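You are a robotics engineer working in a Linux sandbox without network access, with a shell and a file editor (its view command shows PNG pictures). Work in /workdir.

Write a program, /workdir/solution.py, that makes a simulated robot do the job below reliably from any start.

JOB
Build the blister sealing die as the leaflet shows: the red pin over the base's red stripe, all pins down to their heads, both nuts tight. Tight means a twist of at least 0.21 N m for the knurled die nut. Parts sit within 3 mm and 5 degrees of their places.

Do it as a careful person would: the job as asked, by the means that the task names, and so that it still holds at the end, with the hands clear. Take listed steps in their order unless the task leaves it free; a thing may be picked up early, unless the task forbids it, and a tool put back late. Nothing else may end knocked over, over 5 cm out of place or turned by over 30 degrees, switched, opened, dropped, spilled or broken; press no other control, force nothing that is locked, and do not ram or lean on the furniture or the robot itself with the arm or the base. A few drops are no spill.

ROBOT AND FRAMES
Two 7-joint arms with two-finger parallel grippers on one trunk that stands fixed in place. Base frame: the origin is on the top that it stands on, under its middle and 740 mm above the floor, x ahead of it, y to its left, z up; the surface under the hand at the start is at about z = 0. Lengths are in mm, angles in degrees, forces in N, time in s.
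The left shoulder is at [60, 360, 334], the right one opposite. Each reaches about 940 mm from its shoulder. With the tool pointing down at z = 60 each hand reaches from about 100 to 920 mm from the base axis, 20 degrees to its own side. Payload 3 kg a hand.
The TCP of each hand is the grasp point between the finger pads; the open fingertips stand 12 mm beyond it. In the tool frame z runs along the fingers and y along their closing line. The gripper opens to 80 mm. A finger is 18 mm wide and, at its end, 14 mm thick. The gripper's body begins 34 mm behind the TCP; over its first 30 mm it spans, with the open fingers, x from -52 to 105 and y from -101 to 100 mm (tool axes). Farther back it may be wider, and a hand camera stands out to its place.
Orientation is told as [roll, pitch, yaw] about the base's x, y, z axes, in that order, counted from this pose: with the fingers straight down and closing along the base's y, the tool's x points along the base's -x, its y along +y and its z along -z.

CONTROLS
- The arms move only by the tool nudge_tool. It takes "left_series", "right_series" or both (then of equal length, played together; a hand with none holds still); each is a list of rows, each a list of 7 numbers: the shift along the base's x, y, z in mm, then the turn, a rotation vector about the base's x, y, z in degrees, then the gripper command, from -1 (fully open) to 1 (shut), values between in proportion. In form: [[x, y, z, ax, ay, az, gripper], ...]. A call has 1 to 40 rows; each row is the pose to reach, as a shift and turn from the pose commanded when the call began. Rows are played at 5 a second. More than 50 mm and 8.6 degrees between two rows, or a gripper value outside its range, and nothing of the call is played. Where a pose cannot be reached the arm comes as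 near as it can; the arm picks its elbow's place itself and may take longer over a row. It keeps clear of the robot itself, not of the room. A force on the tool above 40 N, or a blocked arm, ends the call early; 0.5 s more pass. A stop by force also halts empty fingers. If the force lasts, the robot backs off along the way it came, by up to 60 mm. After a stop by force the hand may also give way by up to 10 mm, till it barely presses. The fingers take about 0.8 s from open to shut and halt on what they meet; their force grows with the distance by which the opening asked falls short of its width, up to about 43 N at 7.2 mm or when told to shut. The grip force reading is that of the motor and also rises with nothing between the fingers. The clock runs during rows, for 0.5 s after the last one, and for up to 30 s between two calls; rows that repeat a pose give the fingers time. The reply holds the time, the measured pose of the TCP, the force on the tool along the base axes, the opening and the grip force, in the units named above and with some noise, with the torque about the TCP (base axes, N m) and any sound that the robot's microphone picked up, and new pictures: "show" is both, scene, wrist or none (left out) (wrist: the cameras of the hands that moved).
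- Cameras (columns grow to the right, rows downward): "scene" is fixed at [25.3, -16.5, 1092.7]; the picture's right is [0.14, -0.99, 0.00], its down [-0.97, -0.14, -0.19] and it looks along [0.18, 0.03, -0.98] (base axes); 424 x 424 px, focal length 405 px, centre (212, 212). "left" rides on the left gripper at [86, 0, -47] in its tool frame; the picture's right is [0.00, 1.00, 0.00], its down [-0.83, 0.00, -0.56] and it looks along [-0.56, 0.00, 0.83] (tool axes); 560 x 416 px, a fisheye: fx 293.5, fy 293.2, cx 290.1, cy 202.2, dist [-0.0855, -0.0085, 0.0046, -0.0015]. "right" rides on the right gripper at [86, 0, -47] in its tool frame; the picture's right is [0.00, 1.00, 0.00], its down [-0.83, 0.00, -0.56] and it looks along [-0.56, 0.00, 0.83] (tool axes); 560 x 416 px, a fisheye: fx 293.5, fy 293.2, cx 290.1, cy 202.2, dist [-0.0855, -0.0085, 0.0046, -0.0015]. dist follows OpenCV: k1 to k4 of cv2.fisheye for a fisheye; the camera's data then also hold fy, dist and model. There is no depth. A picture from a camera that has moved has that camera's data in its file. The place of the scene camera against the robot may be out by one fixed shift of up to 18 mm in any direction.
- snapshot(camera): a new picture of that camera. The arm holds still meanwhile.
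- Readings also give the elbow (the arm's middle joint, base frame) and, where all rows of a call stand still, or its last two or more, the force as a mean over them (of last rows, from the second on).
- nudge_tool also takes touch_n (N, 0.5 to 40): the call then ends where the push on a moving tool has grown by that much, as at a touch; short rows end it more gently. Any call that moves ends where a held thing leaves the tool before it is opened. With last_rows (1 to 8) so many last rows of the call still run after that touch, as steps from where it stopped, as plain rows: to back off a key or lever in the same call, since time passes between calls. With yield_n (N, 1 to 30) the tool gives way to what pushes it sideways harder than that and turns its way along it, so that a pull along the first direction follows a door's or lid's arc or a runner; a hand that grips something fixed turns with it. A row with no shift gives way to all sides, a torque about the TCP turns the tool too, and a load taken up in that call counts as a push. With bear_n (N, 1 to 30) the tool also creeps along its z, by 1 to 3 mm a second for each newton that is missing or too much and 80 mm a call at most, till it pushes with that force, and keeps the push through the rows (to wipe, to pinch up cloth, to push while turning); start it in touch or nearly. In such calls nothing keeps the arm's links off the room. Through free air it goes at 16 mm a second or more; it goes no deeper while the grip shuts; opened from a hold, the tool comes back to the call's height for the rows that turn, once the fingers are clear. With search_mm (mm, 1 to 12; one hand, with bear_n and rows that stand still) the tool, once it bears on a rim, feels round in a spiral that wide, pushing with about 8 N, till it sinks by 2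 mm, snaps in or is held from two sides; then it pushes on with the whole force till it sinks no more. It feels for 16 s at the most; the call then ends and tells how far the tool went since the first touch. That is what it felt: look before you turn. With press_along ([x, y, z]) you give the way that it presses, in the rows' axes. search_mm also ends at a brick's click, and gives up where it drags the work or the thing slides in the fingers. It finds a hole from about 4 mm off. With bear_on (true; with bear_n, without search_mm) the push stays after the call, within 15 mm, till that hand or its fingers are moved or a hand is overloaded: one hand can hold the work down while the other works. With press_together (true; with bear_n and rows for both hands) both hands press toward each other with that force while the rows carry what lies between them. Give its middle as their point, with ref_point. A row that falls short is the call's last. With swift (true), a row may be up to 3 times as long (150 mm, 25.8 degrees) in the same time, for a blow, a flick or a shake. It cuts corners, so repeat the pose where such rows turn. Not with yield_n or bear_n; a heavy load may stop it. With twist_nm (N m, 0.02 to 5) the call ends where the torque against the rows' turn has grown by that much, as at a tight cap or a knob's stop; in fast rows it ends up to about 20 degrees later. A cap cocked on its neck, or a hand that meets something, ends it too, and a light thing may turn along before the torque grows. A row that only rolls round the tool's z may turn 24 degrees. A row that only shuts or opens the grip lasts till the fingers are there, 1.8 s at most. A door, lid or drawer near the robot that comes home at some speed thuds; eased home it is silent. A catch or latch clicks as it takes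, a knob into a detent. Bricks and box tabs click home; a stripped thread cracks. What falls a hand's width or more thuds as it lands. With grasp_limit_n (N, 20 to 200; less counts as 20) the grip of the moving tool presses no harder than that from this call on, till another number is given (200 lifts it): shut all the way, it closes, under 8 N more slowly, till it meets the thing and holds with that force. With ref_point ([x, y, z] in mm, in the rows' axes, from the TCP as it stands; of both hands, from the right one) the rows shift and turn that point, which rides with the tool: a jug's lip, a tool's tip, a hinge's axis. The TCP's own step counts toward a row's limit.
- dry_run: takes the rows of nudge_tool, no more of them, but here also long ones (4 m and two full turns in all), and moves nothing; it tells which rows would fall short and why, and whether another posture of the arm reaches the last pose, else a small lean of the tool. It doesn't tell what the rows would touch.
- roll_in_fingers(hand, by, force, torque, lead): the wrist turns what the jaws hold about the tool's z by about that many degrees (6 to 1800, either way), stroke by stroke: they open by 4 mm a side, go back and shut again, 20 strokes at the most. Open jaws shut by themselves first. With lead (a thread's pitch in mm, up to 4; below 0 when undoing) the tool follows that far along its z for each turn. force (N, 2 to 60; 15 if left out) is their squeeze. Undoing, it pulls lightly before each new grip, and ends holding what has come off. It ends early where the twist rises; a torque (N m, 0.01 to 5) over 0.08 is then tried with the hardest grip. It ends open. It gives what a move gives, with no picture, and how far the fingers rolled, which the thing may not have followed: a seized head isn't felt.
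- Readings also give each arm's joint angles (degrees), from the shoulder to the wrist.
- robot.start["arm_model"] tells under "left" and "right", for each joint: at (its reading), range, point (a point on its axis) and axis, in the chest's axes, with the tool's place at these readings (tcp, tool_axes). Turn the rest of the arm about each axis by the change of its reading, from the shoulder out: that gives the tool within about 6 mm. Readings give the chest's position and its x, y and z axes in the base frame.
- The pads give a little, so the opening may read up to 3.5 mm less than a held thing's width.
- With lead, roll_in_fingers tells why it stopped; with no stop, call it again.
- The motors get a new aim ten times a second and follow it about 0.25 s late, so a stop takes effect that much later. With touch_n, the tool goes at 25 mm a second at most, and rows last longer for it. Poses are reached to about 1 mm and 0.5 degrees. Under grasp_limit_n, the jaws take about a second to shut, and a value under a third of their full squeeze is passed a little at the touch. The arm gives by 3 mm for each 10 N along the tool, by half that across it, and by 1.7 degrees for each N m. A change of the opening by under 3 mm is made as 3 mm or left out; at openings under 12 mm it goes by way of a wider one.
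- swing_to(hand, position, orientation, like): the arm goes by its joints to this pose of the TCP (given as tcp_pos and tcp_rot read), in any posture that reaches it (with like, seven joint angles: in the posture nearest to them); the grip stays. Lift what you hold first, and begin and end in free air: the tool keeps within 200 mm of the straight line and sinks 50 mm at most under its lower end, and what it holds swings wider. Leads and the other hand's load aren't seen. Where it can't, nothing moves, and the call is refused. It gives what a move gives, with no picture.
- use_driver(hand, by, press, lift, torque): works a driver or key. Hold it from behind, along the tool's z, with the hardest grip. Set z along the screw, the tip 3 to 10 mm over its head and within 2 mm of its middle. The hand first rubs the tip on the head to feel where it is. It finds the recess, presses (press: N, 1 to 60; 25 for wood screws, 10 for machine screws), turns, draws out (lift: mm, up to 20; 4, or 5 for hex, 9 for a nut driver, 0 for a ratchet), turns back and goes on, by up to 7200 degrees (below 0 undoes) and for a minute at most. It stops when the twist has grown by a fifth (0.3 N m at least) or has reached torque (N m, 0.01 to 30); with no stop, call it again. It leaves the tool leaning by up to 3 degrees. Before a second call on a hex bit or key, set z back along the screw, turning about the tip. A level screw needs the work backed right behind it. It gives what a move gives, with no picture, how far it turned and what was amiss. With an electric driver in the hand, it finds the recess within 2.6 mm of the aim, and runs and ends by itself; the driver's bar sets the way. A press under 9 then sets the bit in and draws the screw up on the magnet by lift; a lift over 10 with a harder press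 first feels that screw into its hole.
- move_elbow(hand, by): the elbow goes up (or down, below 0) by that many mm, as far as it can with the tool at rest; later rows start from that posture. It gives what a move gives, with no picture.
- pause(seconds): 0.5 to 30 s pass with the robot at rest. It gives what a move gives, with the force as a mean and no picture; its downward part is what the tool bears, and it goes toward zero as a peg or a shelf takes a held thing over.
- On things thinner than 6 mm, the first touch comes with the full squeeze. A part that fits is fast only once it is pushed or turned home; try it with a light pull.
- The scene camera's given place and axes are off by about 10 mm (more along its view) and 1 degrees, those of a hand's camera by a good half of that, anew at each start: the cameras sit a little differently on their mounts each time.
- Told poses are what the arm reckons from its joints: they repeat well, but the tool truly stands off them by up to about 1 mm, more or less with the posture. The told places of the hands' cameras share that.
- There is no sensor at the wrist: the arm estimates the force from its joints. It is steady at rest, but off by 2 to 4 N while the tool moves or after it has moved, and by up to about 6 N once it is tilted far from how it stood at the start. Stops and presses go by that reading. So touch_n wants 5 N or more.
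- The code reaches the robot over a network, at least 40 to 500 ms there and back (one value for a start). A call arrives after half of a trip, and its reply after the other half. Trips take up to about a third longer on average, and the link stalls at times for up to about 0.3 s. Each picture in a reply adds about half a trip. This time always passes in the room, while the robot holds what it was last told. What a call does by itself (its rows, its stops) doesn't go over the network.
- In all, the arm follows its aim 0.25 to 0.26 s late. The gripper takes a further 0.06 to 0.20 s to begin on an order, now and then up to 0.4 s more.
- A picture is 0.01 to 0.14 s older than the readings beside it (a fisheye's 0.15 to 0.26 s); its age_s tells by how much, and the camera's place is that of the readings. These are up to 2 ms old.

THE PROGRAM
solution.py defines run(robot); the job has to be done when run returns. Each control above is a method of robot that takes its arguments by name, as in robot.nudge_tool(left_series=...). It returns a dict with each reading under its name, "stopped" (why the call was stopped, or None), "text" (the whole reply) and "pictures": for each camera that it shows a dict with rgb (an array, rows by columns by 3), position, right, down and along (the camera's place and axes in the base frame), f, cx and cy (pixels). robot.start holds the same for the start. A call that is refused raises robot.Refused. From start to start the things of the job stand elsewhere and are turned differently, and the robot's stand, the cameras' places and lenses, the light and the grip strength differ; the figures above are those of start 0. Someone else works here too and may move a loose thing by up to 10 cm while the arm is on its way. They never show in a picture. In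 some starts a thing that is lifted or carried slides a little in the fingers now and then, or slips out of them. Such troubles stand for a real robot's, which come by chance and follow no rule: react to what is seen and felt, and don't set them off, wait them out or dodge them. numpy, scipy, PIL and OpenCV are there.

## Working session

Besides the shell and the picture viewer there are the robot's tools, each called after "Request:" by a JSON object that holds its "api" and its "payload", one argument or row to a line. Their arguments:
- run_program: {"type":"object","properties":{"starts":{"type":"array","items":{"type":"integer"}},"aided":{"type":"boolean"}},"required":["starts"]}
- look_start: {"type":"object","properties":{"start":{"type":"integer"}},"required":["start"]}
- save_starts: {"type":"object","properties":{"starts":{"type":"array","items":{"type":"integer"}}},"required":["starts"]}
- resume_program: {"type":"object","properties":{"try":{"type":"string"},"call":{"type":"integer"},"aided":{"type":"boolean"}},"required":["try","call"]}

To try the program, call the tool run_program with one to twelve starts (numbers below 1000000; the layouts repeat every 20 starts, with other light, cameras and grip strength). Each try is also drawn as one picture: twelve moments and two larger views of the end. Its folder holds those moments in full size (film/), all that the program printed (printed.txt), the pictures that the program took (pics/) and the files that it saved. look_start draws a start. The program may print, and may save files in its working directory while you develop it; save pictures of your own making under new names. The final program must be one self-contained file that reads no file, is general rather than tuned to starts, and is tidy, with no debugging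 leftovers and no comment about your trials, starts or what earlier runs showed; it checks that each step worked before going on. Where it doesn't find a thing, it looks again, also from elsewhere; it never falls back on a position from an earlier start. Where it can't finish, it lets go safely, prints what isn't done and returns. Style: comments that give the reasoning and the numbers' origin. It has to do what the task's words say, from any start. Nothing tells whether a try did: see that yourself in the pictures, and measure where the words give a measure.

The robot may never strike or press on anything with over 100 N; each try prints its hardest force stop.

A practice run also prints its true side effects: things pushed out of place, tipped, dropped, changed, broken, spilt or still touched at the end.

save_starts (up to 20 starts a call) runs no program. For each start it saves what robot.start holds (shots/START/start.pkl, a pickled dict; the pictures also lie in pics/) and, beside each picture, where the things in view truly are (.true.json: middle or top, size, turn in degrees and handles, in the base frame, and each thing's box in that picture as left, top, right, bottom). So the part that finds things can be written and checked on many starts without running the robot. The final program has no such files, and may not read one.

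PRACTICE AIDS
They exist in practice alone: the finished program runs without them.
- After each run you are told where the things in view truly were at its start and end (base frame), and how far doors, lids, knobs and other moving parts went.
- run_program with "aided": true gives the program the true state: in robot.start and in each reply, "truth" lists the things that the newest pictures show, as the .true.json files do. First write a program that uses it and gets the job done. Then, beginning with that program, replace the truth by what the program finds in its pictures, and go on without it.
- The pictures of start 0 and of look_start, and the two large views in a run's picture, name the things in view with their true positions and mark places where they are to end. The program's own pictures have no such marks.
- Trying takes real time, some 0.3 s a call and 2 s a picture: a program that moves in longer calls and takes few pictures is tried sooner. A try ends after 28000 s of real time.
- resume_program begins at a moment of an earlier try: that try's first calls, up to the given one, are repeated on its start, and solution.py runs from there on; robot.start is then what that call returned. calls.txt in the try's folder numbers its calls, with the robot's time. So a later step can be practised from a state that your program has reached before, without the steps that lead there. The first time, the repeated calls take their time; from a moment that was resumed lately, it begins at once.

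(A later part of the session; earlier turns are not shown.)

```bash
cd /workdir && cat src/50_hand.py src/60_plan.py
```

```text
# ------------------------------------------------------------------ one arm

def finger_points(opening, margin=0.0):
    """Both fingers in the tool frame: 18 by 14 mm at the pads, bent outward toward the palm."""
    layers = []
    for z in np.linspace(TIP, -34, 10):
        half, outer = np.interp(z, [-34, -8], [11, 9]) + margin, np.interp(z, [-24, -6], [28, 14]) + margin
        layers.append(shell((-half, 0, z), (half, outer, z), 4.0) if z == TIP else
                      rectangle(half + 2, outer / 2, (0, outer / 2), 5.0)[0].clip((-half, 0, 0), (half, 99, 0)) + z * UP)
    one = np.vstack(layers) + [0, opening / 2, 0]
    return np.vstack([one, one * [1, -1, 1]])


# The rest of the hand, measured in the other hand's pictures.
CAMERA_PLACE = vec(86, 0, -47)
HEAD = np.vstack([shell((-22, -101, -104), (22, 101, -34), 10),                                   # palm
                  shell((-52, -16, -83), (-28, 16, -46), 10),                                     # connector box
                  Pose([95, 0, -66], turn([0, 1, 0], 45)).apply(shell([-12] * 3, [12] * 3, 8)),   # camera
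                  shell((30, -13, -80), (80, 13, -72), 10)]                                       # its bracket
                 + [circle(28) * 46 - back * UP for back in range(120, 301, 30)])                 # the last link
# That link bulges on one side, which depends on the posture; so it counts as bulging all round.
BODY = np.vstack([HEAD] + [circle(52) * r - back * UP for r, back in ((66, 115), (88, 115), (88, 150))])
WRIST_BACK = 207.0      # from the TCP to the sixth joint's level, by the arm model
HOVER, OVERVIEW = 45.0, 115.0       # the heights over a grasp from which the part is looked at
# The camera's pole and the arms' feet: place and the radius that the robot keeps clear, as dry runs show.
COLUMNS = [((0, 0), 34), ((60, 360), 100), ((60, -360), 100)]


def on_columns(points, margin=0):
    return np.any([np.hypot(points[..., 0] - x, points[..., 1] - y) < radius + margin for (x, y), radius in COLUMNS], 0)


def crowded(poses):
    """At which of these poses the hand would meet the robot itself."""
    return on_columns(placed(HEAD[::3], poses)).any(1)


class Trouble(Exception):
    """A step went wrong in a way that a fresh look, first of all at this place, and another try may mend."""

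    def __init__(self, text, place=None):
        super().__init__(text)
        self.place = place


class Stuck(Trouble):
    """A part can't be got at where it lies."""


def between(a, b, share):
    return a.nudged(share * vec(b.p - a.p, turn_between(a.R, b.R)))


def apart(a, b):
    """Distance and angle between two poses."""
    return length(b.p - a.p), float(np.degrees(np.arccos(np.clip((np.sum(a.R * b.R) - 1) / 2, -1, 1))))


def within(a, b, shift, degrees):
    return bool(np.all(np.less(apart(a, b), (shift, degrees))))


def subdivide(start, waypoints, step, step_degrees):
    poses = []
    for a, b in zip([start] + list(waypoints), waypoints):
        count = int(np.ceil(max(*np.divide(apart(a, b), (step, step_degrees)), 1)))
        poses += [between(a, b, (k + 1) / count) for k in range(count)]
    return poses


def thinned(poses, count):
    return [poses[k] for k in np.unique(np.linspace(0, len(poses) - 1, count).round().astype(int))]


def turned_about(pose, point, degrees):
    """The pose turned about the upright line through the point."""
    return Pose(point, turn(UP, degrees)) @ pose.shifted(-point)


class Hand:
    MID_TWIST = -45.0       # the middle of the last joint's range of -209 to 119 degrees

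    def __init__(self, robot, side):
        self.robot, self.side = robot, side
        self.sign = 1 if side == "left" else -1
        self.shoulder = vec(robot.start["arm_model"][side]["point"][1]) + robot.start["chest position"]
        self.note(robot.start)
        self.aim, self.grip = self.pose, -1.0
        self.mount_error = np.zeros(6)
        self.base = None        # the die's base as this arm reckons it, which cancels most of the arm's own error
        self.load = None        # the thing in the fingers
        self.held = None        # its pose in the tool frame
        self.shunned = []       # (pose, cost): tool poses that were out of reach or led to trouble

    # ---- commands

    def note(self, reply):
        roll, pitch, yaw = reply[self.side + "_tcp_rot"]
        self.pose = Pose(reply[self.side + "_tcp_pos"], tool(yaw, pitch, roll))
        self.opening = reply[self.side + "_grip_width"]
        self.joints = reply[self.side + "_joint angles"]
        self.stopped = reply.get("stopped") or ""

    def rows(self, poses):
        series, last = [], np.zeros(3)
        for pose in poses:
            short = turn_between(self.aim.R, pose.R)
            last = min(short, short - 360 * unit(short), key=lambda way: length(way - last))   # on past half a turn
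            series.append(vec(pose.p - self.aim.p, last, self.grip).tolist())
        return {self.side + "_series": series}

    def send(self, poses, **options):
        self.note(self.robot.nudge_tool(**self.rows(poses), show="none", **options))
        there = not self.stopped and "bear_n" not in options and within(self.pose, poses[-1], 4, 2.5)
        self.aim = poses[-1] if there else self.pose
        self.check_load()
        return there

    def play(self, poses, **options):
        """Play these rows; True if the tool got to the last one."""
        for first in range(0, len(poses), 20):      # 20 rows turn by less than 180 degrees
            part = poses[first:first + 20]
            there = self.send(part, **options)
            if not (there or options or self.stopped) and within(self.pose, part[-1], 45, 8):
                there = self.send(part[-1:] * 3)        # gives a lagging elbow time to come round
            if not there:
                return False
        return True

    def check_load(self):
        if self.load and self.opening < self.load.kind.span(self.held) - 5:
            name, self.load = self.load.kind.name, None
            raise Trouble(f"the {name} slipped out of the fingers", self.pose.p)

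    def move(self, *waypoints, step=45, step_degrees=8, **options):
        return self.play(subdivide(self.aim, waypoints, step, step_degrees), **options)

    def go(self, *waypoints, **options):
        if not self.move(*waypoints, **options):
            self.shunned.append((waypoints[-1], 3))
            raise Trouble(f"the {self.side} arm was held up: {self.stopped or 'out of reach'}")

    def feel(self, shift, force, step):
        """Shift the tool so, unless the force comes first; gives how much of the way is left."""
        start, way = self.aim, unit(shift)
        self.move(start.shifted(shift), step=step, touch_n=force)
        gone = (self.pose.p - start.p) @ way
        if "row's line" in self.stopped:
            self.aim = start.shifted(gone * way)
        return length(shift) - gone

    def feel_to(self, z, force, step):
        """Straight up or down to this height, unless the force comes first; gives the height reached."""
        self.feel((z - self.aim.p[2]) * UP, force, step)
        return self.pose.p[2]

    def prepare(self, width):
        """Have the jaws go to this opening during the next move."""
        self.grip = float(np.clip(1 - width / 40, -1, 1))

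    def set_opening(self, width, squeeze=200):
        self.prepare(width)
        self.play([self.aim], grasp_limit_n=squeeze)

    def roll(self, **options):
        self.note(self.robot.roll_in_fingers(hand=self.side, **options))
        self.aim = self.pose
        self.prepare(self.opening)

    def retire(self, goal, heights):
        """Go to this high pose, and there bring the elbow back over the line from shoulder to hand,
        from where the arm has the most ways open."""
        try:
            self.travel(goal, heights)
        except Trouble:     # where the rows can't get there, the swing still can, from above all things
            self.go(Pose(vec(self.aim.p[:2], goal.p[2]), self.aim.R))
        heading = -self.sign * self.polar(goal)[0]
        with contextlib.suppress(self.robot.Refused):
            self.note(self.robot.swing_to(hand=self.side, position=goal.p.tolist(), orientation=[0, 0, 0],
                                          like=[heading, -30, 0, 135, 0, 75, heading]))
            self.aim = self.pose

    def look(self):
        self.note(self.robot.pause(seconds=0.5))    # a picture is up to 0.26 s old; the arm must be still by then
        picture = self.robot.snapshot(camera=self.side)["pictures"][self.side]
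        return View(picture, self.pose, self.opening, self.mount_error)

    def reach(self, *legs):
        """How many of these legs the arm can follow to their ends; its elbow may lag a little on the way."""
        legs = [[*thinned(leg, 9), leg[-1]] for leg in legs]
        text = self.robot.dry_run(**self.rows(sum(legs, [])))["text"]
        short = [int(row) for rows in re.findall(r"fall short: row ([\d, ]+)", text) for row in re.findall(r"\d+", rows)]
        ends = np.cumsum([len(leg) for leg in legs])
        for count, (leg, end) in enumerate(zip(legs, ends)):
            if end in short or sum(end - len(leg) < row < end for row in short) > 2:
                return count
        return len(legs)

    # ---- reach and ways

    def polar(self, pose, twist_near=MID_TWIST):
        """Bearing and radius of the wrist from the shoulder; twist (about the last joint's angle), pitch, roll."""
        off, axes = pose.p - WRIST_BACK * pose.axis - self.shoulder, pose.R @ TOOL_DOWN
        twist = self.sign * (bearing(axes[:, 0]) - bearing(off))
        return vec(bearing(off), np.hypot(*off[:2]), twist_near + (twist - twist_near + 180) % 360 - 180,
                   -np.degrees(np.arcsin(axes[2, 0].clip(-1, 1))), bearing(axes[2, :0:-1]))

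    def strain(self, pose):
        """A cost that grows toward the limits of reach, as dry runs map them, and is infinite beyond."""
        heading, radius, twist, _, _ = self.polar(pose)
        outward = -pose.axis @ turn(UP, heading)[:, 0]      # a wrist that leans outward runs out of joint 6
        if not (295 < radius < 788 and -190 < twist < 100):
            return np.inf
        cost = ((twist - self.MID_TWIST) / 130) ** 4 + ((radius - 540) / 250) ** 8 + (max(outward, 0) / 0.35) ** 2
        for other, weight in self.shunned:
            shift, degrees = apart(pose, other)
            cost += weight * np.exp(-(np.hypot(*(pose.p - other.p)[:2]) / 25) ** 2 - (degrees / 14) ** 2)
        return cost

    def forearm(self, poses):
        """The underside of wrist and forearm at these poses; the forearm rises by 20 degrees or more."""
        wrists = np.array([pose.p - WRIST_BACK * pose.axis for pose in poses])
        inward = unit((self.shoulder - wrists) * [1, 1, 0])
        clouds = [wrists + run * inward + side * np.cross(UP, inward) + (0.35 * max(run - 88, 0) - 70) * UP
                  for run in range(30, 340, 30) for side in (-60, -30, 0, 30, 60)]
        return np.stack(clouds, 1)

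    def route(self, start, goal, heights, cargo=()):
        """Poses that swing round the shoulder, within reach, from over start to over goal, 25 mm over all."""
        a, b = self.polar(start, self.joints[6] if start is self.aim else self.MID_TWIST), self.polar(goal)
        poses = []
        for share in np.linspace(0, 1, 2 + int(np.max(np.abs(b - a) / [2.5, 30, 4.5, 5, 5]))):
            heading, radius, twist, pitch, roll = a + share * (b - a)
            axes = tool(heading + self.sign * twist, pitch, roll)
            place = self.shoulder + radius * turn(UP, heading)[:, 0] + WRIST_BACK * axes[:, 2]
            poses.append(Pose(vec(place[:2], start.p[2] + share * (goal.p[2] - start.p[2])), axes))
        bulk = np.vstack([BODY, finger_points(80), finger_points(0), *cargo])
        gaps = np.minimum(heights.gaps(placed(bulk, poses), 20), heights.gaps(self.forearm(poses), 20))
        needed = np.array([pose.p[2] for pose in poses]) + np.maximum(25 - gaps, 0)
        levels = np.minimum(np.maximum.accumulate(needed), np.maximum.accumulate(needed[::-1])[::-1])
        return [pose.raised(level - pose.p[2]) for pose, level in zip(poses, levels)]

    def clear_of(self, heights, pose):
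        return self.route(pose, pose, heights)[-1]

    def overview(self, grasp, heights):
        """The pose for a first look at a grasp; drawn in, since a raised arm reaches less far past the other."""
        heading, radius = self.polar(grasp)[:2]
        return self.clear_of(heights, grasp.shifted(OVERVIEW * UP + np.clip(600 - radius, -70, 0) * turn(UP, heading)[:, 0]))

    def travel(self, goal, heights):
        way = self.route(self.aim, goal, heights, self.held.apply(self.load.kind.shape.bulk) if self.load else ())
        # The way up and the way down are calls of their own, so that no corner is cut.
        if way[0].p[2] > self.aim.p[2] + 3:
            self.go(way[0], step=30)
        if way[-1].p[2] > goal.p[2] + 3:
            self.go(*way[1:])
            self.go(goal, step=30)
        else:
            self.go(*way[1:-1], goal)


# ------------------------------------------------------------------ choosing grasps

class Seat:
    """Where a part may go: its poses there, how far it sinks along the stud or hole that guides it, and
    how far short of the end it is let go: by fall as a rule, by slack at the most."""

    def __init__(self, kind, poses, depth=0.0, fall=0.0, slack=0.0, on_base=True):
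        self.kind, self.local, self.on_base = kind, poses, on_base
        self.depth, self.fall, self.slack = depth, fall, slack
        self.threaded = on_base and kind is DIE_NUT
        self.cost = 0.0         # of a resting place: that of going on from it
        self.leeway = 0.0       # and the tilt from which the part still settles there

    def poses(self, hand):
        return [hand.base @ pose for pose in self.local] if self.on_base else self.local

    def home(self, hand):
        """The part's pose in the finished die."""
        return self.poses(hand)[0].raised(STACK - THREAD_START if self.threaded else 0)


def spun(place):
    return [Pose(place, turn(UP, spin)) for spin in range(0, 360, 15)]


# Heights over the base's top. The studs rise 54 mm; spacer 28, cavity plate 10 and gasket 5 make a stack of 43.
STUD_HEIGHT, STACK = 54.0, 43.0
THREAD_START = 51.0         # a nut drops 3 mm over the stud's plain end before the thread takes it
FIRST_STROKE = -150.0       # clockwise, to start a nut


def leaflet_seats():
    """The seats in the leaflet's order; those of one kind may be filled in any order."""
    return [*(Seat(DIE_SPACER, spun(vec(stud, 0)), STUD_HEIGHT, 2.5, 40) for stud in STUD_HOLES),
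            Seat(CAVITY_PLATE, [Pose([0, 0, 38])], STUD_HEIGHT - 28, 2.5, 8),
            Seat(GASKET, [Pose([0, 0, STACK])], STUD_HEIGHT - 38, 2.5, 7),
            *(Seat(BRASS_PIN, spun(vec(hole, STACK - 18)), 18, 3.5, 8) for hole in BRASS_HOLES),
            Seat(RED_PIN, spun(vec(RED_HOLE, STACK - 18)), 18, 3.5, 8),
            *(Seat(DIE_NUT, spun(vec(stud, THREAD_START)), STUD_HEIGHT - THREAD_START) for stud in STUD_HOLES)]


Grasp = namedtuple("Grasp", "cost hand pose span held")     # span before the jaws shut, held after it
Placing = namedtuple("Placing", "cost part short")      # the part's pose, and how far above it the hand must stop

PLAY = 6.0                  # between each open finger and the part


def holds(thing, makeshift):
    """Where the jaws may shut on the thing: (cost, closing line, ends of the gripped band, shift of the hand).

    Makeshift holds leave it to the shutting jaws to turn a lying part square, or to draw a plate toward them."""
    kind, pose = thing.kind, thing.pose
    band, across = np.outer(kind.band, UP), unit(np.cross(UP, pose.axis))
    if kind.shape is PLATE:     # off its middle, its weight tries to turn it in the fingers
        return [((x / 22) ** 2 + out / 6, pose.R[:, 1], vec(x, side * WEB_Y, 0) + band, side * out * pose.R[:, 1])
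                for x in range(-45, 46, 15) for side in (-1, 1) for out in ((0, 14) if makeshift else [0])]
    if abs(pose.axis[2]) > 0.99:
        ways, shifts = [(0, closing, band) for closing in circle(24)[:12]], (0, -4, 4)
    else:       # a slender part is the more readily turned
        lying, shifts = abs(pose.axis[2]) < 0.5, (0, -4, 4, -7, 7)
        skews = [0] if not (makeshift and lying) else range(-45, 46, 15) if kind.shape is PIN else (-20, 0, 20)
        ways = [(abs(skew / 15), turn(UP, skew) @ across, band) for skew in skews]
        ways += [(1 + abs(skew / 10), turn(UP, skew) @ pose.axis, np.outer((0, kind.shape.height), UP))
                 for skew in ((-20, 0, 20) if makeshift else [0]) if abs(pose.axis[2]) < 0.25]
    return [(cost + abs(shift) / 6, closing, ends, shift * unit(np.cross(UP, closing)))
            for cost, closing, ends in ways for shift in shifts]


def grasp_poses(thing, makeshift):
    """Tool poses that close on the thing, each as (cost, pose, the ends of the band that is gripped)."""
    kind, pose = thing.kind, thing.pose
    leans = range(-30, 31, 5) if kind.shape is PLATE else [0, *(s * lean for lean in (10, 20, 30, 40, 45, 50) for s in (-1, 1))]
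    lift = (kind.hold - np.mean(kind.band)) * max(pose.axis[2], 0)
    for (cost, closing, ends, shift), sign in itertools.product(holds(thing, makeshift), (-1, 1)):
        level, band = unit(sign * closing * [1, 1, 0]), pose.apply(ends)
        tipped = shortest_turn(level, sign * closing)
        for lean in leans:
            axes = tipped @ tool(bearing(level) - 90, lean)
            yield cost + (lean / 28) ** 2, Pose(band.mean(0) + lift * along_pads(axes) + shift, axes), band


def along_pads(axes):
    """The direction nearest to straight up in which open fingers slide past what is between them."""
    return unit(UP - axes[2, 1] * axes[:, 1])


def as_held(thing, grasp):
    """The thing's pose in the tool frame; a spacer has no top, so it counts from the end toward the hand."""
    pose = thing.pose
    if thing.kind is DIE_SPACER and pose.axis @ grasp.axis > 0:
        pose = pose @ Pose(SPACER.height * UP, turn([1, 0, 0], 180))
    return grasp.inverse() @ pose


def centred(kind, held):
    """The pose in the tool frame that shutting jaws give the part: square between the pads, in their middle."""
    spot = np.mean(kind.band) * UP
    if kind.shape is PLATE:
        spot[:2] = held.inverse().p[:2] * [1, 0] + [0, np.sign(held.inverse().p[1]) * WEB_Y]
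        squared = shortest_turn(held.R[:, 1], held.R[:, 1] * [0, 1, 0]) @ held.R
    elif end_on(held):
        spot, squared = kind.shape.middle, shortest_turn(held.axis, held.axis * [0, 1, 0]) @ held.R
    else:
        squared = shortest_turn(held.axis, held.axis * [1, 0, 1]) @ held.R
    return Pose(held.apply(spot) * [1, 0, 1] - squared @ spot, squared)


def grasps(hand, thing, others, makeshift):
    """The ways in which this hand can take the thing from among the others, a Grasp each."""
    options = [(cost + hand.strain(pose), pose, band) for cost, pose, band in grasp_poses(thing, makeshift)]
    options = [option for option in options if option[0] < 30]
    if not options:
        return []
    around, with_it = Heights(others), Heights(others + [thing])
    poses = [pose for _, pose, _ in options]
    spans = [thing.kind.span(as_held(thing, pose)) + round(2 * abs(pose.local(band.mean(0))[1])) for _, pose, band in options]
    opened = {span: finger_points(span + 2 * PLAY, 1.5) for span in set(spans)}
    fingers, body = placed([opened[span] for span in spans], poses), placed(BODY, poses)
    # Where something is in the way, the grasp is taken that much higher up. A plate on the table needs all its height.
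    rises = -np.minimum.reduce([around.gaps(fingers) - (0 if thing.kind.shape is PLATE else 1),
                                with_it.gaps(body, 4) - 3, around.gaps(hand.forearm(poses), 20) - 10]).clip(max=0)
    tight = 0.8 * (around.gaps(fingers, 4) + rises < -1e-3) + 0.4 * (around.gaps(body, 12) + rises < 0)
    hidden = ~around.shows(placed(CAMERA_PLACE[None], poses)[:, 0] + HOVER * UP, np.array([b.mean(0) for *_, b in options]))
    found = []
    for (cost, pose, band), span, rise, extra, barred in zip(options, spans, rises, tight + 1.5 * hidden, crowded(poses)):
        pose = pose.raised(rise)
        line = pose.local(np.linspace(*band, 25))
        reach = length(band[1] - band[0])
        covered = reach * np.mean((np.abs(line[:, 0]) < 8.5) & (line[:, 2] > -7) & (line[:, 2] < TIP - 0.5))
        if covered >= min(4, 0.6 * reach) and not barred:
            cost += extra + 3 * max(1 - covered / min(reach, 11), 0)
            found.append(Grasp(cost, hand, pose, span, centred(thing.kind, as_held(thing, pose))))
    return found


def eased(part, held, seat):
    """The part's pose at a resting place, tipped within the leeway so that the hand leans by less."""
    down, shape = (part @ held.inverse()).axis, seat.kind.shape
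    tip = np.clip(angle(down, -UP) - 25, 0, seat.leeway)
    if not tip:
        return part
    middle = part.apply(shape.middle)
    part = Pose(middle, turn(np.cross(down, -UP), tip)) @ part.shifted(-middle)
    return part.raised(-part.apply(shape.bulk)[:, 2].min())


def best_placing(hand, held, seat, around):
    """The easiest way to bring a part that is held so to the seat: a Placing, or None."""
    parts, back = [eased(part, held, seat) for part in seat.poses(hand)], held.inverse()
    tools = [part @ back for part in parts]
    leans = np.array([180 - pose.tilt for pose in tools])
    if leans.min() > (12 if seat.threaded else 56):
        return None
    costs, shorts = (leans / 40) ** 2, np.zeros(len(tools))
    for degrees in np.linspace(0, FIRST_STROKE, 6) if seat.threaded else [0]:
        poses = [turned_about(pose, part.p, degrees) for pose, part in zip(tools, parts)]
        fingers, body = placed(finger_points(seat.kind.span(held) + 2 * PLAY), poses), placed(BODY, poses)
        shorts = np.maximum.reduce([shorts, -around.gaps(fingers), 3 - around.gaps(body, 4),
                                    10 - around.gaps(hand.forearm(poses), 20)])
        costs += [hand.strain(pose) / (3 if seat.threaded else 1) for pose in poses]
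        costs += 0.4 * (around.gaps(body, 12) + shorts < 0)
    if seat.threaded:       # the stroke must not pass the end of the last joint
        costs[np.array([not -190 < hand.polar(pose)[2] + hand.sign * FIRST_STROKE < 100 for pose in tools])] = np.inf
    costs = np.where((shorts > seat.slack + 0.5) | (leans > 56) | crowded(tools), np.inf, costs + shorts / 6)
    best = int(costs.argmin())
    return Placing(costs[best], parts[best], shorts[best]) if np.isfinite(costs[best]) else None


class Placer:
    """Pairs grasps with placings among these things, and remembers the placings that it has worked out."""

    def __init__(self, things):
        self.around, self.known = Heights(things), {}

    def cost(self, grasp, seat):
        # Grasps that differ only by a turn about a round part's axis place it alike.
        axes = grasp.held.R if seat.kind.shape is PLATE else grasp.held.axis
        key = grasp.hand, seat, *np.rint(grasp.held.p), *np.rint(20 * axes.ravel())
            placing = best_placing(grasp.hand, grasp.held, seat, self.around)
            self.known[key] = placing.cost if placing else np.inf
        return grasp.cost + self.known[key] + seat.cost

    def best_plan(self, options, seats):
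        """The cheapest pair of a grasp and a placing: (grasp, seat, placing), or None."""
        best, least = None, np.inf
        for grasp, seat in sorted(itertools.product(options, seats), key=lambda pair: pair[0].cost + pair[1].cost):
            if grasp.cost + seat.cost >= least:
                break
            if self.cost(grasp, seat) < least:
                placing = best_placing(grasp.hand, grasp.held, seat, self.around)
                if placing:
                    best, least = (grasp, seat, placing), self.cost(grasp, seat)
        return best


RESTING_AXES = ([UP], circle(8), [-UP])     # upright, lying any way round, upside down


def resting_seats(kind, hands, around, axes):
    """Clear places that both arms reach, to put a turned part down with one of these axes and take it anew."""
    room = ndimage.distance_transform_edt(around.z < 1, Heights.STEP) * ((Heights.X > 140) & (Heights.X < 560))
    for hand in hands:
        room *= np.abs(np.hypot(Heights.X - hand.shoulder[0], Heights.Y - hand.shoulder[1]) - 535) < 215
    seats = []
    for _ in range(5):
        cell = np.unravel_index(room.argmax(), room.shape)
        spot = vec(Heights.X[cell], Heights.Y[cell], 0)
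        if room[cell] < 28:
            break
        room *= np.hypot(Heights.X - spot[0], Heights.Y - spot[1]) > 90
        for axis in axes:
            poses = [kind.shape.resting(axis).shifted(spot) @ spin for spin in spun(np.zeros(3))]
            # A part rights itself from 0.6 of its tipping angle; a pin stands only if it is set down truly.
            leeway = 12 if axis[2] == 0 else 0 if kind.shape is PIN else 0.6 * bearing((kind.shape.middle[2], kind.shape.r[0]))
            seats.append(Seat(kind, poses, slack=4 if leeway else 1, on_base=False))
            seats[-1].leeway = leeway
    return seats
```

```bash
cd /workdir && sed -n 1,290p src/70_job.py
```

```text
# ------------------------------------------------------------------ the job

# Tool poses (x, y, z, pitch) from which the hands' cameras cover the table; all are over the leaflet's top.
SURVEY = {"left": [(420, 260, 380, 5), (360, 340, 320, 28), (340, -30, 320, 28)],
          "right": [(420, -330, 380, 5), (360, -420, 320, 28), (340, -30, 320, 28)]}
SURVEY_SHIFTS = [(0, 0, 0), (70, -60, 0), (-40, -110, 0), (40, 60, 0)]      # for one survey after another
ROUND_THE_DIE = [(0, 25, 170), (55, 10, 190), (0, 0, 130), (-55, 10, 190), (-95, 20, 220)]     # yaw, pitch, z
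ROUND_A_SPOT = (-130, -45, 40)      # twists of the hand
PARK = (370, 560, 420)      # leaves the other arm the most room
BENCH_HALF = (410, 605)     # from the base's middle to just short of the bench's edges, ahead and sideways
PATIENCE = 4                # goes in a row that pick nothing up, after which the die is opened to look inside
SETBACKS, GOES = 10, 70     # such goes, and goes in all (13 do when nothing goes wrong), after which the job is given up
PITCH = 1.25                # of the studs' M8 thread


def looking_at(point, yaw, pitch, z):
    """The tool pose at height z that has the point a little above the fingers in the picture."""
    axes = tool(yaw, pitch)
    camera, sight = axes @ CAMERA_PLACE, axes @ [-0.45, 0, 0.89]
    return Pose(point + (z + camera[2] - point[2]) / sight[2] * sight - camera, axes)


def is_turned(thing):
    return isinstance(thing.kind.shape, Turned)


class Job:
    def __init__(self, robot):
        self.robot = robot
        self.hands = [Hand(robot, "left"), Hand(robot, "right")]
        self.active = None          # the hand that is over the table; the other one is parked
        self.seats = leaflet_seats()
        self.fixtures, self.stands = {}, {}
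        self.loose = []             # the parts that are still to be fitted
        self.built = {}             # seat: the part on it
        self.tight = set()          # the seats whose nuts are tight
        self.doubts = []            # things that a close look did not bear out
        self.mishap = None          # where something went wrong since the last good pick
        self.fruitless = 0          # and how often
        self.dismantling = False
        self.shifts = itertools.cycle(SURVEY_SHIFTS)

    def things(self, but=None):
        base = self.fixtures.get(BLUE_BASE)
        studs = [Thing(STEEL_STUD, base.pose @ Pose(vec(stud, 0))) for stud in STUD_HOLES if base]
        known = [*self.fixtures.values(), *self.stands.values(), *studs, *self.built.values(), *self.loose]
        return [thing for thing in known if thing is not but]

    def open_seats(self, kind=None):
        return [seat for seat in self.seats if seat not in self.built and kind in (None, seat.kind)]

    def slack_nuts(self):
        return [seat for seat in self.built if seat.threaded and seat not in self.tight]

    # ---- moving about

    def airspace(self, but=None):
        """What a hand keeps above on its way: a pin may stand anywhere, and so may a leaflet not yet seen."""
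        return Heights(self.things(but), least=40 if PAPER in self.fixtures else Tent.HEIGHT)

    def travel(self, hand, goal):
        self.use(hand)
        hand.travel(goal, self.airspace(hand.load))

    def use(self, hand):
        if self.active is not hand:
            self.park()
            self.active = hand

    def park(self):
        if self.active:
            self.active.retire(Pose(np.multiply(PARK, (1, self.active.sign, 1)), tool()), self.airspace())
            self.active = None

    def views_from(self, hand, poses):
        """Pictures from those of the poses that the hand can get to."""
        self.use(hand)
        hand.prepare(80)
        airspace, views = self.airspace(), []
        for pose in poses:
            pose = hand.clear_of(airspace, pose)
            if hand.reach(hand.route(hand.aim, pose, airspace)):
                with contextlib.suppress(Trouble):      # the picture is of use from wherever the hand got to
                    hand.travel(pose, airspace)
                views.append(hand.look())
        return views or [hand.look()]

    def views_of_die(self, hand, base):
        return self.views_from(hand, [looking_at(base.p, hand.sign * yaw, *rest) for yaw, *rest in ROUND_THE_DIE])

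    def views_near(self, place):
        poses = {hand: [looking_at(place * [1, 1, 0], bearing(place - hand.shoulder) + hand.sign * twist, 10, 190)
                        for twist in ROUND_A_SPOT] for hand in self.hands}
        hand = self.handiest(lambda hand: np.mean([min(hand.strain(pose), 5) for pose in poses[hand]]))
        return self.views_from(hand, poses[hand])

    def handiest(self, cost):
        return min(self.hands, key=lambda hand: cost(hand) + 0.5 * (hand is not self.active))

    def forget_shunned(self):
        for hand in self.hands:
            hand.shunned.clear()

    def survey_views(self):
        shift, order = next(self.shifts), sorted(self.hands, key=lambda hand: hand is not self.active)
        return {hand: self.views_from(hand, [Pose(vec(place) + np.multiply(shift, (1, hand.sign, 1)), tool(0, pitch))
                                             for *place, pitch in SURVEY[hand.side]]) for hand in order}

    # ---- taking stock

    def set_up(self):
        """Find the base, calibrate both hand cameras on it, and take stock of everything else."""
        for hand in self.hands:
            hand.go(Pose(vec(hand.aim.p[:2], PARK[2]), hand.aim.R))
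        for hand in self.hands[::-1]:
            self.use(hand)
        for tries_left in reversed(range(len(SURVEY_SHIFTS))):
            surveyed = self.survey_views()
            views = sum(surveyed.values(), [])
            self.find_fixtures(views)
            base = (PAPER in self.fixtures or not tries_left) and find_base(views, Heights(self.things()))
            if base and all(self.calibrate(hand, base) for hand in reversed(surveyed)):
                break
        else:
            raise Trouble("the die's base was not found")
        self.fixtures[BLUE_BASE] = Thing(BLUE_BASE, between(*(hand.base for hand in self.hands), 0.5))
        for hand, own in surveyed.items():
            for view in own:
                view.correct(hand.mount_error)
        self.take_stock(views)

    def calibrate(self, hand, rough):
        views = self.views_of_die(hand, rough)
        hand.mount_error, hand.base, quality = calibrate(views, rough)
        return len(views) >= 3 and quality > 0.75

    def find_fixtures(self, views):
        """Leaflet, tray and rack; only a clear find replaces an earlier one."""
        pose = find_leaflet(views, [thing.pose for thing in self.things() if thing.kind is PAPER])
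        if pose:
            self.fixtures[PAPER] = Thing(PAPER, pose)
        leaflet = Heights([thing for thing in self.things() if thing.kind is PAPER])
        for kind, top in ((GREY_TRAY, TRAY_TOP), (WHITE_RACK, RACK_TOP)):
            pose = find_slab(views, kind, top, leaflet, 0.55 if kind in self.fixtures else 0.25)
            if pose:
                self.fixtures[kind] = Thing(kind, pose)

    def take_stock(self, views, hanging=()):
        """Find the loose parts anew; hanging are those already seen above their seats."""
        self.find_fixtures(views)
        earlier, self.loose = self.loose, list(hanging)
        for kind in (CAVITY_PLATE, GASKET):
            if self.missing(kind):
                pose = find_plate(views, kind, Heights(self.things()))
                self.loose += [Thing(kind, pose)] if pose else [thing for thing in earlier if thing.kind is kind]
                if pose:        # when first seen, it lies squarely on its stand
                    self.stands.setdefault(kind, Thing(WOODEN_STAND, Pose(vec(pose.p[:2], STAND_TOP), pose.R)))
        floor = Heights(self.things())
        plan = Plan(views, 20, floor, draped=True)
        on_bench = np.all(np.abs(plan.points - self.fixtures[BLUE_BASE].pose.p)[..., :2] < BENCH_HALF, -1)
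        fitted = Heights([thing for thing in self.things() if is_turned(thing)])
        searched = on_bench & (floor.under(plan.points) < 60) & (fitted.under(plan.points) == 0) & ~on_columns(plan.points, 15)
        for kind in (DIE_SPACER, BRASS_PIN, RED_PIN, DIE_NUT):
            if self.missing(kind):
                found = [(score * self.likelihood(thing, floor), thing)
                         for score, thing in find_turned(plan, kind, floor, searched, self.missing(kind))]
                # A part that is hidden now is taken to be where it was, unless a better find turns up.
                found += [(0.45, thing) for thing in earlier if thing.kind is kind
                          and not near_any(thing, [other for _, other in found])]
                ranked = [thing for _, thing in sorted(found, key=lambda entry: -entry[0])
                          if not near_any(thing, self.things())]
                self.loose += ranked[:self.missing(kind)]
        # Awkward parts come first, while the die is lowest: those that have fallen over, then the nearest.
        self.loose.sort(key=lambda thing: (thing.pose.tilt < 20, self.gap_to_die(thing)))

    def missing(self, kind):
        return max(len(self.open_seats(kind)) - sum(thing.kind is kind for thing in self.loose), 0)

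    def likelihood(self, thing, floor):
        """A part lies on top of other things only near where it fell; a find that failed before counts less."""
        perched = floor.under(thing.middle) > 8
        fallen = self.mishap is not None and length((thing.middle - self.mishap)[:2]) < 150
        return (0.7 if perched and not fallen else 1) * 0.6 ** sum(near_any(thing, [doubt]) for doubt in self.doubts)

    def gap_to_die(self, thing):
        return length(np.maximum(np.abs(self.fixtures[BLUE_BASE].pose.local(thing.middle)[:2]) - BASE.half, 0))

    def seen_on(self, seat, hand, views):
        """The seat's part as these views show it, and its height over its final place; None if it isn't there."""
        home = seat.home(hand)
        score, pose = fit_seated(views, seat.kind, home, 13 if seat.threaded else seat.depth)
        if score < (0.5 if seat.kind.shape is PLATE else 0.33):        # an empty stud or hole scores up to 0.3
            return None, np.inf
        bulk = seat.kind.shape.bulk
        return Thing(seat.kind, pose), float((pose.apply(bulk) - home.apply(bulk))[:, 2].max())

    def review(self, hand):
        """Look the die over: are its pins still down, and is a part on a seat that is due?

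        Gives the views, and the parts that hang above their seats."""
        views, hanging = self.views_of_die(hand, hand.base), []
        due = [seat for first in self.open_seats()[:1] for seat in self.open_seats(first.kind)]
        for seat in due + [seat for seat in self.built if seat.kind.shape is PIN]:
            thing, height = self.seen_on(seat, hand, views)
            self.built.pop(seat, None)
            if thing and (seat.threaded or height < 3):     # five views tell a height to about 2 mm
                self.built[seat] = thing
            elif thing:
                hanging.append(thing)
        self.loose = hanging + [thing for thing in self.loose if not near_any(thing, [*hanging, *self.built.values()])]
        return views, hanging

    def recover(self):
        """Put down what is held, and take stock anew: at the mishap, of the die, and of the whole table."""
        self.unload()
        views = [] if self.mishap is None else self.views_near(self.mishap)
        of_die, hanging = self.review(self.active or self.hands[0])
        self.take_stock(views + of_die + sum(self.survey_views().values(), []), hanging)

    def unload(self):
        hand = self.active
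        if hand and hand.load:
            thing = hand.load
            with contextlib.suppress(Trouble):
                self.place(hand, self.rests(thing, Heights(self.things()), np.vstack(RESTING_AXES)))
            if hand.load:       # no better way is left than straight down
                hand.feel_to(0, 6, step=4)
                self.let_go(hand, thing.kind.span(hand.held))

    # ---- planning one part's way

    def all_grasps(self, thing, others, makeshift=False):
        return [grasp for hand in self.hands for grasp in grasps(hand, thing, others, makeshift)]

    def rests(self, thing, around, axes):
        """Where the thing may be put down; a plate goes back on its stand."""
        if is_turned(thing):
            return resting_seats(thing.kind, self.hands, around, axes)
        top = self.stands[thing.kind].pose.raised(-thing.kind.band[0])
        return [Seat(thing.kind, both_ways(top), slack=4, on_base=False)]

    def destinations(self, thing, onward, direct):
        """The seats; failing those, resting places from which the part can go on, upright ones first."""
        if direct:
            yield onward
        others = self.things(but=thing)
        placer = Placer(others)
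        for axes in RESTING_AXES:
            rests = []
            for rest in self.rests(thing, placer.around, axes):
                plan = placer.best_plan(self.all_grasps(Thing(thing.kind, rest.local[0]), others), onward)
                if plan:
                    rest.cost = plan[0].cost + plan[1].cost + plan[2].cost + length(rest.local[0].p - thing.pose.p) / 1000
                    rests.append(rest)
            rests.sort(key=lambda rest: rest.cost)
            yield rests[:12]
            onward = onward + rests[:2]     # so that an upside-down nut gets upright by way of its side

    def plan(self, thing, direct, kept):
        """A grasp of the thing and the seat to take it to; a grasp like the kept one is preferred."""
        others = self.things(but=thing)
        for targets in self.destinations(thing, self.open_seats(thing.kind), direct):
            for _ in range(30):
                options = []
                for grasp in self.all_grasps(thing, others, makeshift=True):
                    same = kept and grasp.hand is kept.hand and apart(grasp.pose, kept.pose)[1] < 12
                    options.append(grasp._replace(cost=grasp.cost + 0.3 * (grasp.hand is not self.active) - 0.6 * bool(same)))
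                if not options:
                    raise Stuck(f"the {thing.kind.name} is hemmed in")
                plan = Placer(others).best_plan(options, targets)
                if not plan:
                    break
                if self.within_reach(thing, *plan):
                    return plan[:2]
        raise Stuck(f"no way was found to take the {thing.kind.name}")

    def within_reach(self, thing, grasp, seat, placing):
        """Try the whole way in a dry run; the end that fails is shunned from then on."""
        hand, airspace = grasp.hand, self.airspace(thing)
        self.use(hand)
        overview, seated = hand.overview(grasp.pose, airspace), placing.part @ grasp.held.inverse()
        onward = hand.route(grasp.pose, seated.raised(seat.depth), airspace, grasp.held.apply(thing.kind.shape.bulk))
        stroke = [turned_about(seated, placing.part.p, k / 4 * FIRST_STROKE) for k in range(5 if seat.threaded else 1)]
        legs = [hand.route(hand.aim, overview, airspace), [hand.clear_of(airspace, grasp.pose.raised(HOVER))], [grasp.pose],
                onward, stroke, [stroke[-1].raised(70)]]
        reached = hand.reach(*legs)
        if reached < len(legs):
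            hand.shunned.append((grasp.pose if reached < 3 else seated, 4))
        return reached == len(legs)
```

```bash
cd /workdir && sed -n 291,600p src/70_job.py
```

```text
    # ---- taking a part

    def seen_closely(self, thing, hand, views):
        """The thing's pose in these views from above it, or None."""
        if not is_turned(thing):
            score, pose = fit_plate(views, thing.kind, thing.pose)
        else:
            for seat in self.open_seats(thing.kind):
                if length((seat.home(hand).p - thing.pose.p)[:2]) < 3 and thing.pose.tilt < 8:
                    seen, _ = self.seen_on(seat, hand, views)
                    return seen and seen.pose
            floor = Heights([other for other in self.things() if not is_turned(other)])
            score, pose = fit_turned(views, thing.kind, floor, thing.middle, 24, 1.5)
        # A poor fit at the same place a second time is more likely a part in poor light than none.
        return pose if score > (0.33 if near_any(thing, self.doubts) else 0.42) else None

    def approach(self, thing, direct):
        """Bring a hand over the thing and look closely, until the plan fits what is seen."""
        grasp = None
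        for _ in range(4):
            looked = grasp
            grasp, seat = self.plan(thing, direct, kept=looked)
            hand = grasp.hand
            if looked and hand is looked.hand and within(grasp.pose, looked.pose, 20, 20):
                return grasp, seat
            hand.prepare(80)        # the fingers are then out of the picture's middle
            views = []
            for pose in (hand.overview(grasp.pose, self.airspace(thing)), grasp.pose.raised(HOVER)):
                self.travel(hand, pose)
                views.append(hand.look())
            pose = self.seen_closely(thing, hand, views)
            if not pose:
                hand.shunned.append((grasp.pose, 1))
                break
            thing.pose = pose
        self.loose.remove(thing)
        self.doubts.append(thing)
        raise Trouble(f"the {thing.kind.name} is not where it was seen", thing.middle)

    def pick(self, thing, grasp):
        hand, kind = grasp.hand, thing.kind
        span, up = kind.span(grasp.held), along_pads(grasp.pose.R)
        hand.prepare(grasp.span + 2 * PLAY)
        hand.go(grasp.pose.shifted(HOVER * up))
        hand.set_opening(grasp.span + 2 * PLAY)
        hand.go(grasp.pose.shifted(32 * up), step=15)
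        blocked = hand.feel(-32 * up, 7, step=4) > 2
        if not blocked:     # the thread jerks a nut into line as it takes it, so a nut is held lightly
            hand.set_opening(0, squeeze=20 if kind is DIE_NUT else 200)
        # The pads give, so the opening reads up to 2 mm under the part's width.
        if blocked or abs(hand.opening - (span - 0.8)) > 2.5:
            hand.shunned.append((grasp.pose, 1))
            self.let_go(hand, span)
            raise Trouble(f"the {kind.name} was not gripped", thing.middle)
        self.loose.remove(thing)
        self.mishap, self.fruitless = None, 0
        hand.load, hand.held = thing, centred(kind, as_held(thing, hand.pose))
        hand.go(hand.aim.raised(20), step=7)

    def let_go(self, hand, span):
        hand.load = None
        hand.set_opening(span + 2 * PLAY)
        hand.move(hand.aim.shifted(20 * along_pads(hand.aim.R)), step=7)
        hand.move(hand.aim.raised(HOVER - 20))

    # ---- putting it in its place

    def carry(self, hand, seats):
        """Carry the load over one of the seats, see how it sits in the fingers, and aim it."""
        kind = hand.load.kind
        for _ in range(4):
            plan = Placer(self.things()).best_plan([Grasp(0, hand, None, None, hand.held)], seats)
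            if not plan:
                break
            _, seat, placing = plan
            self.travel(hand, (placing.part @ hand.held.inverse()).raised(seat.depth + 20))
            before, hand.held = hand.held, fit_held(hand.look(), kind, hand.held)
            if within(before, hand.held, 5, 6):
                return seat, placing
        raise Trouble(f"the {kind.name} sits badly in the fingers")

    def lower(self, hand, seat, placing):
        """Feel the load down onto the seat; True if it got there."""
        seated = placing.part @ hand.held.inverse()
        end, rim = seated.p[2] + max(placing.short, seat.fall), seated.p[2] + seat.depth
        hand.go(seated.raised(seat.depth + 12))
        hand.go(seated.raised(seat.depth + 5), step=4)
        if seat.threaded:
            return self.start_thread(hand, rim)
        if not seat.on_base:
            return hand.feel_to(end - 1, 6, step=2) < seated.p[2] + seat.slack + 3
        if hand.feel_to(max(rim - 8, end), 6, step=2) > rim - 5:
            hand.play([hand.aim] * 3, bear_n=4, search_mm=5, press_along=[0, 0, -1])
            if hand.pose.p[2] > rim - 5:
                return False
        # From below, this takes the push off again: the loose plates would rock under it and spring back.
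        if hand.feel_to(end, 8, step=3) > end + 2:      # a tight fit wants a firmer push
            hand.feel_to(end, 20, step=2)
        return hand.pose.p[2] < seated.p[2] + seat.slack + 2

    def start_thread(self, hand, rim):
        """Turn the nut on under a light push; True if it then holds against a light pull."""
        if hand.feel_to(rim - 7, 6, step=1.5) > rim - 1:
            hand.play([hand.aim] * 3, bear_n=5, search_mm=4)
        axis = hand.pose.apply(hand.held.p)
        hand.play([turned_about(hand.aim, axis, share * FIRST_STROKE) for share in np.linspace(0.05, 1, 20)], bear_n=3)
        before = hand.pose.p[2]
        return hand.feel_to(before + 6, 7, step=1) < before + 3.5

    def place(self, hand, seats):
        """Put the load on one of the seats and let go; gives that seat."""
        thing = hand.load
        for _ in range(4):
            seat, placing = self.carry(hand, seats)
            if self.lower(hand, seat, placing):
                thing.pose = placing.part
                self.let_go(hand, thing.kind.span(hand.held))
                self.loose.insert(0, thing)
                return seat
            hand.shunned.append((placing.part @ hand.held.inverse(), 0.7))
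            hand.go(hand.aim.raised(seat.depth + 15), step=10)
        raise Trouble(f"the {thing.kind.name} would not go on")

    def install(self, thing, direct):
        """Fit the thing to an open seat of its kind, or bring it to a place from where that can be done."""
        grasp, seat = self.approach(thing, direct)
        hand = grasp.hand
        self.pick(thing, grasp)
        self.place(hand, [seat])
        if seat.on_base:
            _, height = self.seen_on(seat, hand, [hand.look()])
            self.loose.remove(thing)
            if seat.threaded or height < 2.5:       # a nut has passed its pull test
                self.built[seat] = thing
                return
            _, hanging = self.review(hand)
            if seat not in self.built and not hanging:
                raise Trouble(f"the {thing.kind.name} did not stay on its seat", thing.middle)

    def hemmed_in(self):
        """The small parts so near the die that they could hardly be taken once the plates are on."""
        stack = Thing(GASKET, self.fixtures[BLUE_BASE].pose.raised(STACK))
        return [thing for thing in self.loose if is_turned(thing) and self.gap_to_die(thing) < (25 if thing.pose.tilt < 20 else 70)
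                and all(grasp.cost > 2.5 for grasp in self.all_grasps(thing, self.things(but=thing) + [stack]))]

    def fit_next(self, kind):
        """Fit a part of this kind; where none can be got at, clear a neighbour away."""
        parts = [thing for thing in self.loose if thing.kind is kind]
        if not parts:
            raise Trouble(f"no loose {kind.name} is in sight")
        early = self.hemmed_in() if kind is CAVITY_PLATE else []
        neighbours = [thing for thing in self.loose if is_turned(thing) and thing not in parts and
                      any(length(thing.middle - part.middle) < length(kind.shape.half) + 20 for part in parts)]
        for thing in early + parts + neighbours:
            with contextlib.suppress(Stuck):
                return self.install(thing, direct=thing in parts)
        self.doubts += parts
        self.forget_shunned()       # from another posture, the arms may get there after all
        raise Trouble(f"no way was found to take a {kind.name}", parts[0].middle)

    def dismantle(self):
        """Take the last part off again, or, once the plates are off, have a look at what lay under them."""
        seat = next((seat for seat in reversed(self.seats) if seat in self.built), None)
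        if not seat or seat.kind in (DIE_SPACER, DIE_NUT):
            self.dismantling = False
            raise Trouble("the die is taken apart as far as it can be", self.fixtures[BLUE_BASE].pose.p)
        self.loose.append(self.built.pop(seat))
        self.install(self.loose[-1], direct=False)

    # ---- the nuts

    def fingers_round_nut(self, seat):
        """Set the open fingers of the better placed hand round the nut, along the stud: (hand, nut's height)."""
        nut = self.built[seat]

        def upright(hand):
            stud = seat.home(hand).p
            return Pose(vec(stud[:2], nut.pose.p[2] + DIE_NUT.hold + 1),
                        tool(bearing(stud - hand.shoulder) + hand.sign * Hand.MID_TWIST))

        hand = self.handiest(lambda hand: hand.strain(upright(hand)))
        self.travel(hand, upright(hand).raised(HOVER))
        seen = self.seen_on(seat, hand, [hand.look()])[0] or self.seen_on(seat, hand, self.views_of_die(hand, hand.base))[0]
        if not seen:
            del self.built[seat]
            raise Trouble("the nut is not on its stud", nut.middle)
        nut.pose = seen.pose
        hand.prepare(DIE_NUT.width + 2 * PLAY)
        self.travel(hand, upright(hand).raised(22))
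        if hand.feel(-22 * UP, 7, step=4) > 3:
            self.let_go(hand, DIE_NUT.width)
            raise Trouble("the fingers did not get round the nut")
        return hand, nut.pose.p[2] - seat.home(hand).p[2]

    def takes_twist(self, hand):
        """Turn the nut on in small steps; True once the fingers slip round it.

        The torque reading scatters by 0.1 N m, too much to tell 0.21. Fingers that squeeze with 30 N slip only
        at 0.4 N m or more, without stripping the thread, and the knurls then work them 0.6 mm apart and back."""
        hand.set_opening(0, squeeze=30)
        narrowest = hand.opening
        if narrowest < DIE_NUT.width - 4:
            return False
        for _ in range(14):
            hand.move(turned_about(hand.aim, hand.aim.p, -4))
            narrowest = min(narrowest, hand.opening)
            if hand.opening > narrowest + 0.35:
                return True
        return False

    def tighten(self, seat):
        """Run the nut down its 8 mm in goes of 2 mm; the fingers may creep up it, so each go starts with a look."""
        for go in range(12):
            hand, height = self.fingers_round_nut(seat)
            # A picture tells the height to 1 mm as a rule; after six goes, a poorer one must do.
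            if height < (1.5 if go < 6 else 4) and self.takes_twist(hand):
                self.tight.add(seat)
            else:
                hand.roll(by=2 / PITCH * 360, force=15, torque=0.3, lead=PITCH)
            self.let_go(hand, DIE_NUT.width)
            if seat in self.tight:
                return
        raise Trouble("the nut did not come tight")

    # ---- all of it

    def next_action(self):
        """Do the next thing that the leaflet asks for; False when all is done and has been looked over."""
        if self.active and abs(self.active.joints[2]) > 60:     # the elbow has wandered off to one side
            self.park()
        # A part that can be neither found nor got at has most likely fallen through the window, or against the die.
        self.dismantling |= self.fruitless == PATIENCE
        if self.dismantling:
            self.dismantle()
        elif self.open_seats():
            self.fit_next(self.open_seats()[0].kind)
        elif self.slack_nuts():
            self.tighten(self.slack_nuts()[0])
        else:
            self.review(self.active or self.hands[0])
            return bool(self.open_seats())
        return True

    def build(self):
        troubled = False
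        for _ in range(GOES):
            try:
                if troubled:
                    self.recover()
                troubled = False
                if not self.next_action():
                    return
                self.forget_shunned()
            except Trouble as trouble:
                print(trouble)
                troubled = True
                self.mishap = trouble.place if self.mishap is None else self.mishap
                self.fruitless += 1
                if self.fruitless == SETBACKS:
                    return

    def leave(self):
        """Set down what may still be held, park, and tell what is left undone."""
        with contextlib.suppress(Trouble, self.robot.Refused):
            self.unload()
            self.park()
        undone = [f"a {seat.kind.name} is not fitted" for seat in self.open_seats()]
        undone += ["a nut is not tight" for _ in self.slack_nuts()]
        print("Not done: " + "; ".join(undone) if undone else "The die is built and both nuts are tight.")


def run(robot):
    job = Job(robot)
    try:
        job.set_up()
        job.build()
    except (Trouble, robot.Refused) as trouble:
        print(trouble)
    job.leave()
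```

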